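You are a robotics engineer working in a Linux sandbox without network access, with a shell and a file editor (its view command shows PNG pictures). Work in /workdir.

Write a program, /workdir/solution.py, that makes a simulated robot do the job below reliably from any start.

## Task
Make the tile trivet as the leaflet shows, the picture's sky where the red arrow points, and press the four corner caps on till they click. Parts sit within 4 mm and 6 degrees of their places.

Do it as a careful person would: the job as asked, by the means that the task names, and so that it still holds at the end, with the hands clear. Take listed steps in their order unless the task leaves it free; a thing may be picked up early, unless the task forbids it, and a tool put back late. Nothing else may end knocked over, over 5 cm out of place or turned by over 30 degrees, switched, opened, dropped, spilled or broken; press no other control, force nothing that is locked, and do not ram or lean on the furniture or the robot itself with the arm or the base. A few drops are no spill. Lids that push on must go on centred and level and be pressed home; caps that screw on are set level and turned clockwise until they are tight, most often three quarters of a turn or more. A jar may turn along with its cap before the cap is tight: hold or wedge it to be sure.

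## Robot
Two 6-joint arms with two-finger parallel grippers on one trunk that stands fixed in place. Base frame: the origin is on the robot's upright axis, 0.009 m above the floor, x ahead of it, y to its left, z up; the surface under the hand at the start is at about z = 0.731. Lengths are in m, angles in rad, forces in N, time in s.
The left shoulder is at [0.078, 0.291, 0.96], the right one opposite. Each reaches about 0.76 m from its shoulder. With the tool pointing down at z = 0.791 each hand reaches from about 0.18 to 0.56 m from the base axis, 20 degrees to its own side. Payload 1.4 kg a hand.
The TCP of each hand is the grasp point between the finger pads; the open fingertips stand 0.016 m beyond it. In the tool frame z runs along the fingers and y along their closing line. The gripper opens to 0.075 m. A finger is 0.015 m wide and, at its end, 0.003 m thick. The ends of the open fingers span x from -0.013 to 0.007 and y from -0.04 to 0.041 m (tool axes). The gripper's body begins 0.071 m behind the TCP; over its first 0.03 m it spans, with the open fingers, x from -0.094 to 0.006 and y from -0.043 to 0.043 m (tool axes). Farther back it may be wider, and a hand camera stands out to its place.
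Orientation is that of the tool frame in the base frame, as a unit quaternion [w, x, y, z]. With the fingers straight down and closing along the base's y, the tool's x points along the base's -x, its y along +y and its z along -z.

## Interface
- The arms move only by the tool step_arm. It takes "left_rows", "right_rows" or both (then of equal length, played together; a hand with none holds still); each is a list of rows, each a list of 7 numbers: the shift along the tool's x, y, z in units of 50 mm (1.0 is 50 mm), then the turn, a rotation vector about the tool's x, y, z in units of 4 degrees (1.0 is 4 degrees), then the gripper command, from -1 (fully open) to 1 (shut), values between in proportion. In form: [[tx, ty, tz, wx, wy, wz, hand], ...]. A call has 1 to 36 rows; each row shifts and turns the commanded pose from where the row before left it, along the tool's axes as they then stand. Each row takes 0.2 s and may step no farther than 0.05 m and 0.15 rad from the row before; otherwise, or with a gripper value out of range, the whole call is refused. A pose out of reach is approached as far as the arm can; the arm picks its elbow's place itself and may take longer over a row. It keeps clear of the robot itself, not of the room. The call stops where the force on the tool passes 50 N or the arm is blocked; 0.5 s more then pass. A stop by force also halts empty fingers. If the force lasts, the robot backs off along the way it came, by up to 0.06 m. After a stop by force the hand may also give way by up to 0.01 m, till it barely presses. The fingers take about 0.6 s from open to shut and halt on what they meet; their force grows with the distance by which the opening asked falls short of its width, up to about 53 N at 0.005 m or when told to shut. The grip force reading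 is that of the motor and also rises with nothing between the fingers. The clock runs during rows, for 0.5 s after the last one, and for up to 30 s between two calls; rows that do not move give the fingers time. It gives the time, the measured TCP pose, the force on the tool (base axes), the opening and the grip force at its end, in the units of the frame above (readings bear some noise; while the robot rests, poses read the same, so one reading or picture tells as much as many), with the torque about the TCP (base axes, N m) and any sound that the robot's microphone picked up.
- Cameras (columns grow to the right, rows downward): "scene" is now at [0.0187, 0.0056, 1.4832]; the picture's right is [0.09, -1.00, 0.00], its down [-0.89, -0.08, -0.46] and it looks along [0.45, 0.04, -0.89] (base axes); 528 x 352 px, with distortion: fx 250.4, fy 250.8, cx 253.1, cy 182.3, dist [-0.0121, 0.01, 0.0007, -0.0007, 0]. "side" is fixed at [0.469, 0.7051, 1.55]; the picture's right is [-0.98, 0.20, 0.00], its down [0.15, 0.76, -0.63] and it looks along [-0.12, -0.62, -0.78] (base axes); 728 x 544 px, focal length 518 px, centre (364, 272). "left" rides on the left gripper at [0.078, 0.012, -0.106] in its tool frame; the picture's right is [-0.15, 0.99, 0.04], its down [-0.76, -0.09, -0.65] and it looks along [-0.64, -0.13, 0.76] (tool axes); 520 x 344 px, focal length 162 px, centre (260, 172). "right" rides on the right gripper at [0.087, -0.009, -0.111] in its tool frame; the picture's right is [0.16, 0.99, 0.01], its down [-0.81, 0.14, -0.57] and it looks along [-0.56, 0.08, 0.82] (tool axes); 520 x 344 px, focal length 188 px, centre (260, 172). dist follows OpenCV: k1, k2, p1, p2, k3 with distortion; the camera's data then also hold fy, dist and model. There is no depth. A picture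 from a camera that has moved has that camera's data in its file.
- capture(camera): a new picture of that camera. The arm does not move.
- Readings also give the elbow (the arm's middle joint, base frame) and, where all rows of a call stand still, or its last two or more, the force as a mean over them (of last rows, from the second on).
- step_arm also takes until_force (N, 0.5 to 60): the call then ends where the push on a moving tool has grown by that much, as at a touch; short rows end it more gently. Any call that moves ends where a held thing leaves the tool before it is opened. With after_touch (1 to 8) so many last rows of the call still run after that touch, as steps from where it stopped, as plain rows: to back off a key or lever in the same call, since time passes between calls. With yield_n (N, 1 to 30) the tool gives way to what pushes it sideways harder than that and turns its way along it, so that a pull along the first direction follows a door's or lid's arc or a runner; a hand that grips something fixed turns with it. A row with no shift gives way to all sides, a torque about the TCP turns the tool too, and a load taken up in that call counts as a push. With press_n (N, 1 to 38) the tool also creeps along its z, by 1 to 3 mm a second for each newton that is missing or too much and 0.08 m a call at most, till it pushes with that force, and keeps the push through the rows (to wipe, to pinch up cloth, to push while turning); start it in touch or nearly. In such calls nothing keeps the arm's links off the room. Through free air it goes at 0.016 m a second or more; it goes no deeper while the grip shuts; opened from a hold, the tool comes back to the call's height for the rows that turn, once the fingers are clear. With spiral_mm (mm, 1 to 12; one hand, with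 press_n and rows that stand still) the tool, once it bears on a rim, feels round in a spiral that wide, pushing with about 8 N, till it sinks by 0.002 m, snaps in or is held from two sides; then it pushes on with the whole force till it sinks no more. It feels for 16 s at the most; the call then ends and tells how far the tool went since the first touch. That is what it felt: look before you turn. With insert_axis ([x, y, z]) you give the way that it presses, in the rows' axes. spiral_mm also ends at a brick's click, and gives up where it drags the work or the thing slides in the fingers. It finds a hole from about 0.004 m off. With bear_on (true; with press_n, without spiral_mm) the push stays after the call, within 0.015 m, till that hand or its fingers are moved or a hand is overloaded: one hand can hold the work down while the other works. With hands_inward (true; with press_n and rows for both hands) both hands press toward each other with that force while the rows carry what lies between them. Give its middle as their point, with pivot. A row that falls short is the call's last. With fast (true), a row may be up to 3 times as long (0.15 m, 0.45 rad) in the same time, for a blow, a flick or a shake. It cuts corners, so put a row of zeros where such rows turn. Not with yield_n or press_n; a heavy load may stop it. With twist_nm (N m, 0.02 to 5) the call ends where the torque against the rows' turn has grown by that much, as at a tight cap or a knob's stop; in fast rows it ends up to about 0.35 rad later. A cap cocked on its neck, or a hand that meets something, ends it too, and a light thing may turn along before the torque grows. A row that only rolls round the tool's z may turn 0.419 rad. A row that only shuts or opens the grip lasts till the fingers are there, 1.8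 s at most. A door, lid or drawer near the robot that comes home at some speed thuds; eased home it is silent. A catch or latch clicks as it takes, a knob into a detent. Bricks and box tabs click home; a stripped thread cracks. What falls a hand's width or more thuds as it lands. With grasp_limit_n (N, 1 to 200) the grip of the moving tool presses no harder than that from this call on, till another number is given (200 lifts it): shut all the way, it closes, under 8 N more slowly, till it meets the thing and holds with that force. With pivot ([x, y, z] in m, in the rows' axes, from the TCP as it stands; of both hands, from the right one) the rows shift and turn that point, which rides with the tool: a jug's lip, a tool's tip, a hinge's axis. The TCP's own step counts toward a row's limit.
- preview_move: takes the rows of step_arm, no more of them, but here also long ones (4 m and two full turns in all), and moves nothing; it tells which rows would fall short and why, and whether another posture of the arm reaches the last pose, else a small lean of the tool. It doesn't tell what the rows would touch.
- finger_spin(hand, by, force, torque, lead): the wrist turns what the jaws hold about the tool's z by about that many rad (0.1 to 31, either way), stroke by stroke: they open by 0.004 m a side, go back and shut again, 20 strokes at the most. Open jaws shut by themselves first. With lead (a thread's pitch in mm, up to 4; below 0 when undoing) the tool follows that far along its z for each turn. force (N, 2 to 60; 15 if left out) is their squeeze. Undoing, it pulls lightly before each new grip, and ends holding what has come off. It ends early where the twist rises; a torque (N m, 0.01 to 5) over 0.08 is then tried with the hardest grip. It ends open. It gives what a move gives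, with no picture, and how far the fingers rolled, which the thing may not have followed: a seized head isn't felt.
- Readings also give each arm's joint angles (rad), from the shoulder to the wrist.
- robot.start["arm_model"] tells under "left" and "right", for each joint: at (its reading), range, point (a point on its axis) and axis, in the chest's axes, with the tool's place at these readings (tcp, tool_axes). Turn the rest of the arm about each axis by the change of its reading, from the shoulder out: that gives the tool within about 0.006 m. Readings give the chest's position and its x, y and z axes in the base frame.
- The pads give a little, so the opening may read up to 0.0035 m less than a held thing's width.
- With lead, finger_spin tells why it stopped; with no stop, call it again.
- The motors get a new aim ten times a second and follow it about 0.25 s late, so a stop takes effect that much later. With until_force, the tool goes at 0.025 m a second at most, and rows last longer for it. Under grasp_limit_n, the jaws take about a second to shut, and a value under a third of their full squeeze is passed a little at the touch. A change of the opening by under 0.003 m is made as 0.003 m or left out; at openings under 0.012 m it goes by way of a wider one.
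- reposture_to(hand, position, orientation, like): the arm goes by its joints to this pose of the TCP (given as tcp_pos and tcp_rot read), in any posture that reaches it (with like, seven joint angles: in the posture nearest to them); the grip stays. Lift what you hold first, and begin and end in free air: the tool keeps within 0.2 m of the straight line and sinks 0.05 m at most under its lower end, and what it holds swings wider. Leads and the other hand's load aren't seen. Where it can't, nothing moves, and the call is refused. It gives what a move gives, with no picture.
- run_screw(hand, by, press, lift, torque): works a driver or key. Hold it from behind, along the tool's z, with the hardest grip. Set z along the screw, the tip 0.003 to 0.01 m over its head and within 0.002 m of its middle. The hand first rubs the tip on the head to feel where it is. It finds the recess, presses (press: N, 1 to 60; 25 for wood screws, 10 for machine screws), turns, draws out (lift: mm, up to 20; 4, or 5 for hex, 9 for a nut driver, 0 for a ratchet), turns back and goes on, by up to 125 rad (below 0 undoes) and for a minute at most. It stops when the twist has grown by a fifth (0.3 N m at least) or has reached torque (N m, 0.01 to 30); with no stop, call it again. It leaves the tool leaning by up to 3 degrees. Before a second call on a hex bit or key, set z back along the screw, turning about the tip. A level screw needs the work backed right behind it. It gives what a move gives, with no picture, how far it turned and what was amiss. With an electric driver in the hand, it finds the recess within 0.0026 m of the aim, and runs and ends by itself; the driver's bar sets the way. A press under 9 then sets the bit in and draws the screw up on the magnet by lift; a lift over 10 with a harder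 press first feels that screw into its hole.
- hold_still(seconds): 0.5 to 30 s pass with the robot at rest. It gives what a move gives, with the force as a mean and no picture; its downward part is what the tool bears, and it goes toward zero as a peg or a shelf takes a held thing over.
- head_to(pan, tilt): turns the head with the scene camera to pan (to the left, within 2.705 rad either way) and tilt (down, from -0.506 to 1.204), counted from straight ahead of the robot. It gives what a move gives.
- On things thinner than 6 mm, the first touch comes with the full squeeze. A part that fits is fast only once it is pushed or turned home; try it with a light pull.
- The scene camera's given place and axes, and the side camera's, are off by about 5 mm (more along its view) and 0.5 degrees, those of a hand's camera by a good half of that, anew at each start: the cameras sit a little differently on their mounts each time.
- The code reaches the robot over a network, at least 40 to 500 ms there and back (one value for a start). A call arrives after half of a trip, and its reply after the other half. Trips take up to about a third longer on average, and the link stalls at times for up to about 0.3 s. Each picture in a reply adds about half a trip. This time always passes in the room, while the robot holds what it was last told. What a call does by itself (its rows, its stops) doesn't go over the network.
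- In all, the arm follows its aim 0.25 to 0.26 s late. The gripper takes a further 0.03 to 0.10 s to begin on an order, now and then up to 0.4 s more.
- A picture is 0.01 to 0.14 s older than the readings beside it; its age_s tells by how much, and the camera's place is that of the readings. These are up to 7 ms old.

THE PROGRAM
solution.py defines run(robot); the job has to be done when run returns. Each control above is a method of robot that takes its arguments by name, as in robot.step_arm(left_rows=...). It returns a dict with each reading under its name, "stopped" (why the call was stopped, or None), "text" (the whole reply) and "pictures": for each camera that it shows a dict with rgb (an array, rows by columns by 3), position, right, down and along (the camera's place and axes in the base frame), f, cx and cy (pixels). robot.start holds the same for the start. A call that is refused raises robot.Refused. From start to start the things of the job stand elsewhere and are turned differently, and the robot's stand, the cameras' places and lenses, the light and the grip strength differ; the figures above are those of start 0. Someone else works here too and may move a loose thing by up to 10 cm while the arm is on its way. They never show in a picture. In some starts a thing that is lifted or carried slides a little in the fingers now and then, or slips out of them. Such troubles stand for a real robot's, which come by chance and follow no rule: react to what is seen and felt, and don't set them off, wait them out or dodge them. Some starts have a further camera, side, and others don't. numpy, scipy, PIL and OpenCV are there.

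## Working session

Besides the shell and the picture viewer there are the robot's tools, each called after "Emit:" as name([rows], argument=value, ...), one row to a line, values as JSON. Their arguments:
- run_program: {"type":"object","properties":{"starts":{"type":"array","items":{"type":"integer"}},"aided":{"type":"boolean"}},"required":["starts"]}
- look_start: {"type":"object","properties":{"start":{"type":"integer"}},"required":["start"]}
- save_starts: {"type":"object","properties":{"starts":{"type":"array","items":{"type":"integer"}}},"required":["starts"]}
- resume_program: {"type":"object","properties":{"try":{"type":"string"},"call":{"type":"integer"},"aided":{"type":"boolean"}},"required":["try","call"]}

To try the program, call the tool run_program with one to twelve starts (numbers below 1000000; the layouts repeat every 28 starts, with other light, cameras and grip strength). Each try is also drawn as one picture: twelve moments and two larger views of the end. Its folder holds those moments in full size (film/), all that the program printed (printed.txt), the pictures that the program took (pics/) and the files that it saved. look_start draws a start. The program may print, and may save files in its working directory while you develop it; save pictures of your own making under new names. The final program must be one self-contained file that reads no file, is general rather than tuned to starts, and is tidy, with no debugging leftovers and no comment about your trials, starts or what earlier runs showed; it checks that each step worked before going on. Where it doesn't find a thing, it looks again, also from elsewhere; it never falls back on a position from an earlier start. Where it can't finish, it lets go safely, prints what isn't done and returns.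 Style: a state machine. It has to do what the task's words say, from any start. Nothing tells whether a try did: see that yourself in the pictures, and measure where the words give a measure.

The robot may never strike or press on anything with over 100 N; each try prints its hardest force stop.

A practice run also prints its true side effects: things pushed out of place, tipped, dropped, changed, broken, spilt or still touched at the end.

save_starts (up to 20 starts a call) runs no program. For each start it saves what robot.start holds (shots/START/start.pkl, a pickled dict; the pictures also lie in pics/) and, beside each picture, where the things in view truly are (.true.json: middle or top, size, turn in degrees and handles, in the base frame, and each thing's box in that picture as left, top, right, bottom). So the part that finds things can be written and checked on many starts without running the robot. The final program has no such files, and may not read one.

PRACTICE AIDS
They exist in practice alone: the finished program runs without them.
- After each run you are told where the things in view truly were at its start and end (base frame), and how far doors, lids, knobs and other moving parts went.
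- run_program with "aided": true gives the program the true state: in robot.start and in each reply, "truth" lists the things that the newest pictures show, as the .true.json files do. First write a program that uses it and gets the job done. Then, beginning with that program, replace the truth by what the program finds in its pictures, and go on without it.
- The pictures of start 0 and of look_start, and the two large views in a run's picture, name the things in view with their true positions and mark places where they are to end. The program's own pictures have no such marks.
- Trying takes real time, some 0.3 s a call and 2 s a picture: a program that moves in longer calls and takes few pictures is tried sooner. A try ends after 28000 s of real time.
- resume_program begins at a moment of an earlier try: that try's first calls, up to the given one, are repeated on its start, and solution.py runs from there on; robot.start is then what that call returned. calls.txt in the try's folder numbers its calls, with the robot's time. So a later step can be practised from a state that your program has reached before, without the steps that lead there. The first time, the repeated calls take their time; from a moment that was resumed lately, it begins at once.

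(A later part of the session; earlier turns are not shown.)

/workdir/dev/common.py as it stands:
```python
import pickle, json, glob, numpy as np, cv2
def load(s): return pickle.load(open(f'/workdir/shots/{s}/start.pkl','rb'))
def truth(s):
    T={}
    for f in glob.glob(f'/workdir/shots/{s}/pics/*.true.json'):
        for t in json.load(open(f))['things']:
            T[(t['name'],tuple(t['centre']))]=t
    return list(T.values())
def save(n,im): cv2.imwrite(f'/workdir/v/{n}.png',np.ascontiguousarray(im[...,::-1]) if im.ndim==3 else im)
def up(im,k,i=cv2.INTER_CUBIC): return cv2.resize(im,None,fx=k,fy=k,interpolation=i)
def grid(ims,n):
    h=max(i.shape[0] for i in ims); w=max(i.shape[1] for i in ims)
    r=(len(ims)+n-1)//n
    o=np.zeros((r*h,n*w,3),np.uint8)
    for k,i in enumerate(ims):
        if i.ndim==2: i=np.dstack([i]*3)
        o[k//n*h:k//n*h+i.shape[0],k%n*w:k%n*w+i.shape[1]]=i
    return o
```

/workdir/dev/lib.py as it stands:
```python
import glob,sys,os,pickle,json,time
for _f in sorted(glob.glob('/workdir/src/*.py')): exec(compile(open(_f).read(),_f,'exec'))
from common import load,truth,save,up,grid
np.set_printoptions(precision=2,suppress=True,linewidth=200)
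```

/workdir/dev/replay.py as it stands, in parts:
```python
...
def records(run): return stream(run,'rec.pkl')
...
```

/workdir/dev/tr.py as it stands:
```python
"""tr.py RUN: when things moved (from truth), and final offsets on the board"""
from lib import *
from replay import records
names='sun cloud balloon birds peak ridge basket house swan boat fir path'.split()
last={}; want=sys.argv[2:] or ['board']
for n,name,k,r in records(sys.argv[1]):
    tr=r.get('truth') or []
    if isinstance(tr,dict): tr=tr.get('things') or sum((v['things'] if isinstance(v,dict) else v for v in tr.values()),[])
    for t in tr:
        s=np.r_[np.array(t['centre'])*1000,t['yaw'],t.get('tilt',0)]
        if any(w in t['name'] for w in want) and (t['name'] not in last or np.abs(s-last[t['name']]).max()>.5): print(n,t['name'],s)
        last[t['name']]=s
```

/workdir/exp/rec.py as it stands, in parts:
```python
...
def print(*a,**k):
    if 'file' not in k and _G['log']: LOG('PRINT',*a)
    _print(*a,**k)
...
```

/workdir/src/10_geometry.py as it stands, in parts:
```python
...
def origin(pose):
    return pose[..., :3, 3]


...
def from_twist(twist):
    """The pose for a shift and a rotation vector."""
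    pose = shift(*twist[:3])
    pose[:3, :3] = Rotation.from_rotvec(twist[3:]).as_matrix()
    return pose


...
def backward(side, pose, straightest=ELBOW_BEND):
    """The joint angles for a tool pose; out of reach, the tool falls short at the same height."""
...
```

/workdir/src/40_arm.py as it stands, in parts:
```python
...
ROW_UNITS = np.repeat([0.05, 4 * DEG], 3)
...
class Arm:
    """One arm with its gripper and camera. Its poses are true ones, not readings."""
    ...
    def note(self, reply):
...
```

```bash
cd /workdir; ./lg 016 | cut -c1-260 | grep -v -E ' (pick|align|let_go|touch_down)$'
```

```text
400 STATE cap 0.0 right
400 travel right [358 -286 806] [0 0.5 2 0.7 0 0]
402 search cap [0 -1.5 0] 0.87
402 fit cap [-0.2 -0.5 0 0 0 0] 1.0
403 go [1.9 -2.5 -26.4] left [-1.4 -1 0.2] [0.3 -0.2 -0.4]
404 search cap [0 0 0] 0.87
404 fit cap [0 -0.2 0 0 0 0] 1.0
405 go [-1.4 -1.2 -16.9] left [0.9 0.1 -0.8] [0 0.3 -0.1]
406 go [0.9 0.1 -0.8] left [1.9 0.7 1.3] [-0.1 -0.3 0.1]
407 go [1.9 0.7 1.3] left [0.5 -0.4 1.2] [-0.2 -0.1 0.2]
408 go [0.5 -0.4 1.2] left [-1.5 -1.4 -0.4] [0.4 0.1 0.2]
409 go [-1.5 -1.4 -0.4] left [-2.6 0.1 -1.4] [-0.1 0.4 -0.1]
410 go [-2.6 0.1 -1.4] left [1.6 0.2 0] [-0.1 0.1 -0.1]
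411 grip 0.0 15.8 [-0.4 -0.1 0.1]
412 go [0 0 20] left [-0.1 -0.4 1] [0.1 -0.2 -0.1]
413 fit cap [-0.2 0 0 0 0 0] 1.0
413 travel right [463 -250.1 815.7] [0 0.6 1.7 0.9 0 -1.9]
415 fit cap [-0.4 0.3 0 0 0 0] 0.91
415 fit board [-0.3 2 3 0.4 -0.2 -0.7] 0.54
415 search board [6 2 -2] 0.51
415 fit board [-1.3 0.1 1 -0.5 0.1 0.8] 0.54
416 go [0.4 -6 -11.9] left [-1 0.7 -2.3] [0.2 -0.1 -0.1]
417 fit cap [-0.1 0.3 0 0 0 0] 0.96
417 fit board [0.7 -1.4 0.4 0.1 0 0.4] 0.78
418 go [-2.2 1 -1.9] left [0.3 1.2 0.5] [-0.3 -0.1 -0.1]
419 fit cap [0 0.2 0 0 0 0] 1.0
419 fit board [0.2 0 0.8 0.2 0 0] 0.74
419 search board [2 0 0] 0.48
419 fit board [-1.8 0 0.7 0.2 0 0] 0.75
420 go [0.1 1 0.9] left [-0.5 -0.7 -0.2] [0.3 0.1 0.2]
421 fit cap [-0.1 0.4 0 0 0 0] 0.91
421 fit board [0.1 0.1 0.5 0.2 0 0] 0.72
421 search board [2 0 0] 0.49
421 fit board [-1.8 0.1 0.5 0.2 0 -0.1] 0.72
422 go [0 -1.2 -0.4] left [0.4 -1.5 -0.2] [-0.1 -0.3 0.2]
423 fit cap [0.2 0.2 0 0 0 0] 1.0
423 fit board [0 -0.2 0.6 0.1 0.1 0] 0.75
423 search board [2 0 0] 0.49
423 fit board [-1.9 -0.2 0.5 0.1 0.1 0] 0.75
424 go [0 -1.3 -0.3] left [-0.3 0.7 0] [0.2 0.2 -0.1]
425 fit cap [0.1 0 0 0 0 0] 1.0
425 fit board [0.6 0.3 0.3 0.1 0 0] 0.73
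425 search board [2 2 0] 0.48
425 fit board [-2.4 0.5 2.1 -0.1 0.1 -0.1] 0.56
426 nudge [0 0 -12] -> [-0.5 -0.3 -11.7] [0 0 0.2] [-0.2 -0.5 1.4]
426 offset [0.5 -0.1 0.5 0.5 -0.2 0.5]
428 press 30 {'spiral_mm': 4} [0.3 1.4 -0.4] [0 0.6 0.9] [-1.9, -1.3, 10.2] 15.8
428 TEXT ['time_s: 564.6', 'the right tool went since the first touch: [0.0002, -0.0002, -0.0001]'] ['stopped', 'text', 'time_s', 'the right tool went since the first touch', 'truth', 'pictures']
428 offset [-1.1 -0.3 0.1 -1.1 -0.6 0]
430 !! None ['heard: snap']
430 press 36 {} [-1.6 -0.7 -6.6] [1.2 1 -1.1] [-8.7, -4.7, 32.0] 15.8
430 TEXT ['time_s: 567.3', 'heard: snap'] ['stopped', 'text', 'time_s', 'heard', 'truth', 'pictures']
430 offset [-0.2 -2.1 -6.3 -0.2 -2.1 -6.8]
433 grip 21.8 22.1 [4 0.1 -2]
434 go [0 0 30] left [-0.5 1.2 28.5] [0.5 0.8 -0.3]
435 go [-0.5 1.2 28.5] left [1 0.5 27.4] [0.3 1 -0.3]
436 go [1 0.5 27.4] left [5.2 0.2 11.4] [-1.1 1.9 -0.8]
437 go [5.2 0.2 11.4] left [3.6 -2 1.7] [-0.6 1 0.1]
438 go [3.6 -2 1.7] left [1.5 -1.6 -1.1] [-0.4 -0.3 0.3]
439 fit board [1.8 1.5 0.9 0 -0.1 -0.7] 0.33
439 search board [16 0 -2] 0.37
439 fit board [-3 1.3 -0.1 -0.1 -0.1 0.7] 0.33
439 PRINT the board is not where it was
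439 STATE recover tile 1 of row 2 t=575 real=76
440 grip 27.7 27.8 [1.6 -0.9 0.9]
441 go [0 0 40] left [2.1 0.8 2.4] [-0.4 -0.2 0.2]
441 STATE cap 1.95 right
441 travel right [260.5 -448.7 807.4] [-0.7 0.2 2.4 0.7 0.3 1.8]
442 !! None ['heard: pop']
443 go [-10.5 -1.9 -6.2] left [2 0 0.5] [0.1 -0.1 -0.6]
444 search cap [0 1.5 0] 0.82
444 fit cap [0 0.3 0 0 0 0] 0.96
445 go [2 1.8 -27.4] left [-0.5 -0.9 0.3] [0.2 0 0.5]
446 search cap [1.5 1.5 0] 0.77
446 fit cap [-0.2 0.2 0 0 0 0] 0.96
447 go [-0.3 -0.1 -16.9] left [-0.3 -1 0.9] [0.3 0.2 -0.1]
448 go [-0.3 -1 0.9] left [-1.2 0.8 -1.1] [-0.3 -0.2 0.3]
449 go [-1.2 0.8 -1.1] left [0.9 0 0.1] [-0.2 0 -0.2]
450 grip 0.0 15.1 [-0.3 0.4 -0.1]
451 go [0 0 20] left [-0.1 0.6 0.4] [-0.4 -0.2 -0.2]
452 fit cap [0 -0.3 0 0 0 0] 1.0
452 travel right [526.2 -42.8 816.8] [0.5 1.1 0.8 1 -0.3 -0.8]
454 fit cap [-0.9 0.1 0 0 0 0] 0.88
454 fit board [-2 0 0.2 0 0 -0.4] 0.08
454 search board [-30 -16 -6] 0.07
454 fit board [-1.7 0.7 1.2 0.1 -0.1 0.1] 0.05
454 PRINT the board is not where it was
454 STATE recover tile 1 of row 2 t=597 real=100
455 grip 21.1 21.1 [1.4 0.9 0.2]
456 go [0 0 40] left [1.5 0.7 5] [-0.3 -0.3 0]
457 go [1.5 0.7 5] left [-1.6 -1.3 -6.8] [0.5 0.4 -0.2]
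458 go [-1.6 -1.3 -6.8] left [0.7 0.5 4.9] [-0.1 -0.1 0.2]
459 go [0.7 0.5 4.9] left [0 0.1 -0.8] [-0.1 -0.1 0.1]
459 STATE survey tile 1 of row 2 t=603 real=104
459 travel right [200 -560 976] [-1.1 0.2 1.6 1.4 0 0]
461 fit board [0.9 -4.4 0 0 0 0.9] 0.71
461 STATE drag True
461 travel left [607.4 160.7 810.5] [-0.3 0.8 1.5 0 0 -0.1]
463 search tile [0 -3 0] 0.92
463 fit tile [1.9 -0.5 1.1 0 0.1 0.7] 0.97
464 go [-0.9 6.7 -36.4] left [-2.9 -1.3 -0.8] [0.2 0 0]
465 go [-2.9 -1.3 -0.8] left [0 -1.7 3.2] [0.1 0.2 0.1]
466 go [0 -1.7 3.2] left [2.3 1.4 0.4] [0.2 -0.4 0.1]
467 go [2.3 1.4 0.4] left [-1.7 2 -2.5] [-0.2 0.5 0.1]
468 go [-1.7 2 -2.5] left [-1.6 -1.8 -1.7] [0 0.2 -0.2]
469 go [-1.6 -1.8 -1.7] left [0.6 -1.9 0.9] [0.4 -0.1 0.2]
470 nudge [0 0 -5] -> [1.2 -0.3 -3.5] [-0.1 -0.3 -0.1] [-0.6 0 1]
471 nudge [0 0 -2] -> [0.8 -0.5 -0.2] [0.1 -0.4 0.1] [0.3 -0.3 -0.1]
472 nudge [0 0 -9] -> [5.2 -1.6 -0.5] [-0.1 -1.5 -0.1] [0 -0.1 2.9]
474 nudge [-38.8 9.9 0] -> [-35.3 8.4 0.5] [0.1 -0.6 0.1] [0.2 -0.3 0.9]
476 go [0 0 40] left [10.3 -2.3 14.6] [0 -3 0]
477 go [10.3 -2.3 14.6] left [0.3 -0.1 0.1] [0.2 -0.5 0]
478 search tile [30 -6 0] 0.91
478 fit tile [0.8 -0.8 0.8 0 0.1 0.1] 0.95
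478 STATE drag True
478 travel left [571.3 171.7 808.2] [-0.4 0.7 2 -0.5 0.1 -1.6]
480 search tile [-1.5 1.5 0] 0.91
480 fit tile [0.1 0.2 0.3 0 0 0.1] 0.98
481 go [0 1.3 -37.8] left [1.6 0 0.8] [0 0 -0.1]
482 nudge [0 0 -5] -> [0.9 -0.2 -4.4] [-0.1 0 -0.1] [-1 0 0.8]
483 nudge [0 0 -2] -> [1.4 -0.7 0.4] [-0.3 0 0.2] [-0.1 0.5 0]
484 nudge [0 0 -18] -> [10.2 -3.1 -2.2] [-3.1 0 -0.1] [0 0.5 2.6]
486 nudge [-38.8 9.7 0] -> [-36.6 10.8 0.5] [-0.3 0.1 0.2] [0.7 -0.2 2]
488 go [0 0 40] left [9.3 -2.2 15] [-3.4 0.1 0]
489 go [9.3 -2.2 15] left [1.1 0.4 1.8] [-0.5 0.1 -0.1]
490 search tile [31.5 -9 0] 0.91
490 fit tile [1 -1 1 0 0.1 -0.4] 0.95
490 STATE survey tile 1 of row 2 t=643 real=134
490 travel left [200 560 976] [1 0.3 1.5 1.3 0 0]
492 fit board [0 -5 0 0 0 0] 0.72
492 travel left [247.5 -90.4 820.6] [-1.1 0.9 1.1 1.1 0 0.4]
494 fit board [-1.9 -0.9 0.8 -0.2 0.1 0.1] 0.77
495 go [-1.1 0 -31] left [-0.9 1.3 -1] [0 0 0]
496 go [-0.9 1.3 -1] left [-0.9 0.8 0.6] [0.1 0.1 0]
497 grip 0.0 5.6 [-0.8 0 -1.2]
497 STATE tow
498 go [-25 20 0] left [-21.1 18.3 -0.1] [-0.9 5.8 0.6]
499 go [-21.1 18.3 -0.1] left [-5.6 10.7 -0.4] [-0.7 2.8 -0.2]
500 go [-5.6 10.7 -0.4] left [1.2 1.9 -0.5] [-0.5 0.7 -0.4]
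501 fit board [-1.4 3.5 0 0 0 0.2] 1.0
502 grip 11.6 11.5 [-19.9 29.9 5]
503 go [0 0 30] left [3.4 -3.9 2] [0.3 -1.4 -0.1]
504 go [3.4 -3.9 2] left [-0.3 1.5 -1.6] [-0.4 0.2 0.1]
505 fit board [-2.9 -1 -0.2 0 0 0.6] 0.36
505 search board [-10 -28 -2] 0.13
505 fit board [-5.8 4 0 0 0 2.3] 0.93
```

```bash
cd /workdir/dev && python tr.py 016 board cloud; cat > m4.py <<'E'
from rv import *
run,n,s=sys.argv[1],int(sys.argv[2]),sys.argv[3]
R={r[0]:r for r in records(run)}; m=max(k for k in R if k<n and R[k][1]=='step_arm')
for k in m,n:
    r=R[k][3]; print(k,r['time_s'],r[s+'_tcp_pos'],r[s+'_joint angles'],r[s+'_contact_force'])
a=Arm.__new__(Arm); a.side=s; a.swing=0; a.note(R[m][3]); P=a.reading
for i,row in enumerate(R[n][2][s+'_rows']):
    P=P@from_twist(np.array(row[:6])*ROW_UNITS)
    if i%3==0: print(origin(P)*1000,backward(s,P))
E
python m4.py 016 442 right; python replay.py 016 0,0,528,352,.88,3 425 -431 439 -444 -454 -461 -473 -501 505
```

```text
400 trivet board [ 407. -133.  762. -110.    0.]
400 cloud tile [ 470. -114.  769. -109.   17.]
428 cloud tile [ 470. -114.  769. -109.   16.]
436 trivet board [ 405. -132.  770. -111.    4.]
436 cloud tile [ 469. -114.  775. -111.   12.]
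437 trivet board [ 405. -131.  774. -110.    6.]
437 cloud tile [ 469. -113.  778. -110.   10.]
438 trivet board [ 406. -131.  776. -110.    7.]
438 cloud tile [ 470. -113.  778. -110.    9.]
440 trivet board [ 405. -131.  776. -110.    7.]
440 cloud tile [ 469. -113.  779. -110.    9.]
441 trivet board [ 404. -136.  796. -111.   17.]
441 cloud tile [ 468. -119.  792. -111.    0.]
442 trivet board [ 335. -206.  762.  -89.    0.]
442 cloud tile [ 383. -161.  770.  -89.   19.]
497 trivet board [ 335. -205.  762.  -89.    0.]
499 trivet board [ 322. -195.  762.  -88.    0.]
499 cloud tile [ 368. -149.  770.  -87.   19.]
500 trivet board [ 314. -187.  762.  -88.    0.]
500 cloud tile [ 361. -141.  770.  -88.   19.]
441 578.5 [0.4511, -0.2652, 0.8491] [-0.026, 0.531, 0.0, 1.681, 0.96, 1.555, 1.827] [-0.7, 1.1, -7.5]
442 584.9 [0.2596, -0.4454, 0.8114] [-0.705, 0.175, 0.0, 2.344, 0.709, 1.21, -1.792] [1.9, -2.2, -0.1]
[ 443.64 -271.81  847.26] [-0.05  0.53  1.7   0.95  0.03 -1.7 ]
[ 420.52 -292.69  842.92] [-0.13  0.52  1.74  0.92  0.06 -1.3 ]
[ 398.27 -313.1   838.75] [-0.19  0.51  1.78  0.89  0.09 -0.91]
[ 376.85 -332.94  834.64] [-0.24  0.5   1.83  0.87  0.13 -0.53]
[ 356.02 -352.28  830.48] [-0.28  0.47  1.88  0.85  0.16 -0.16]
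[ 335.32 -371.37  826.14] [-0.33  0.43  1.95  0.82  0.19  0.22]
[ 314.1  -390.61  821.46] [-0.39  0.38  2.05  0.79  0.22  0.6 ]
[ 291.52 -410.63  816.24] [-0.47  0.31  2.16  0.76  0.25  1.01]
[ 266.74 -432.11  810.27] [-0.59  0.23  2.28  0.72  0.29  1.46]
[ 248.71 -447.55  805.81] [-0.71  0.18  2.37  0.69  0.32  1.79]
```

View /workdir/v/a.png

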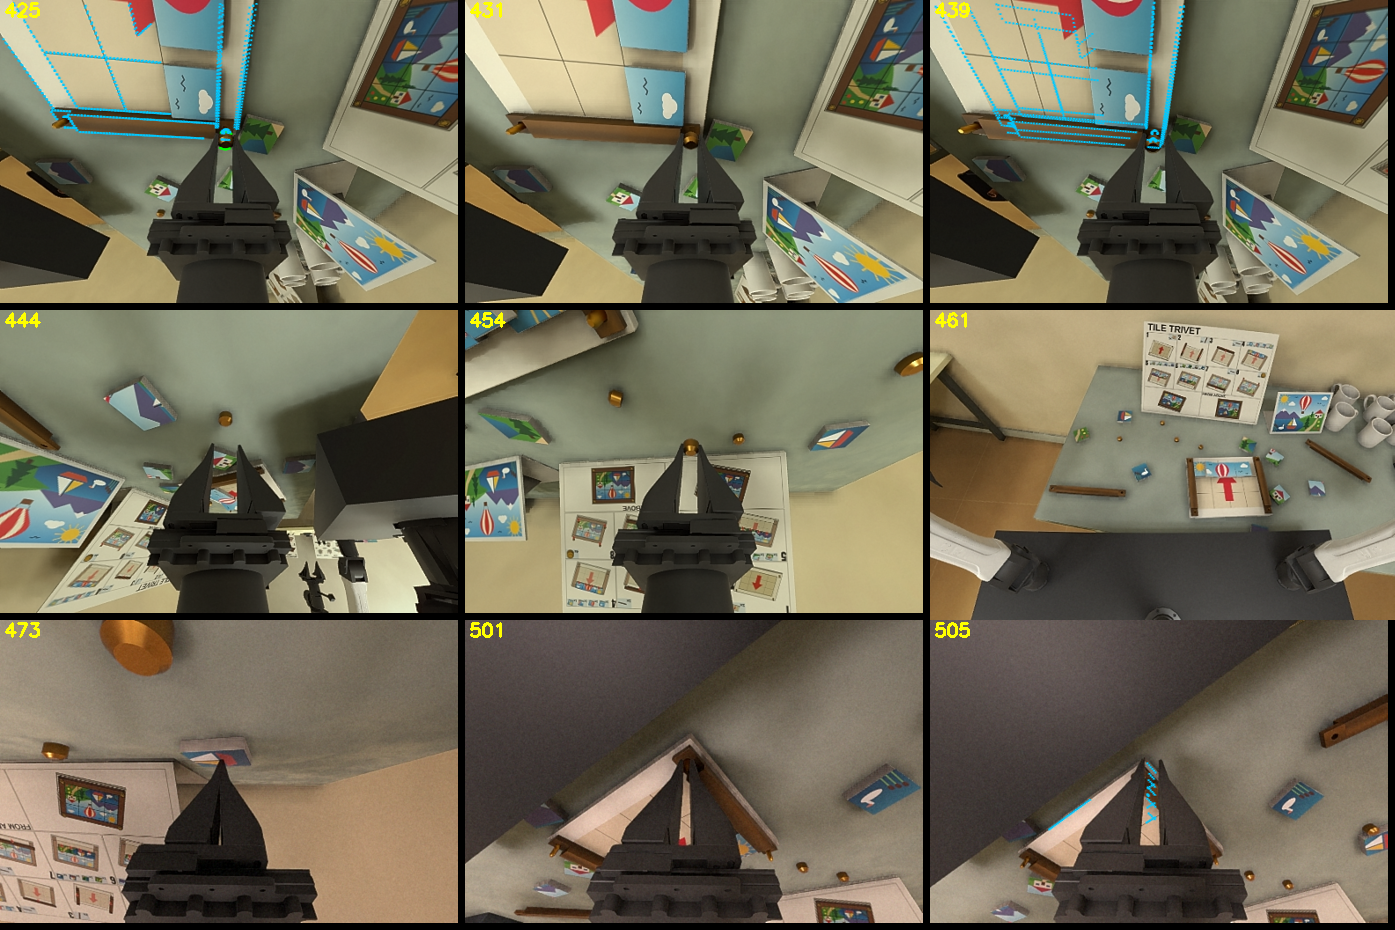

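```bash
cd /workdir/dev && python replay.py 016 215,110,305,200,5,3 425 -427 -429 -431 -439 -452; ls ../runs/016_start15 ../runs/016_start15/film | head -40
```

```text
../runs/016_start15:
calls.txt
film
film.png
fits.pkl
log.txt
looks.pkl
pics
printed.txt
rec.pkl
solution.py

../runs/016_start15/film:
00_203s.png
01_226s.png
02_255s.png
03_303s.png
04_337s.png
05_375s.png
06_416s.png
07_463s.png
08_515s.png
09_597s.png
10_641s.png
11_667s.png
```

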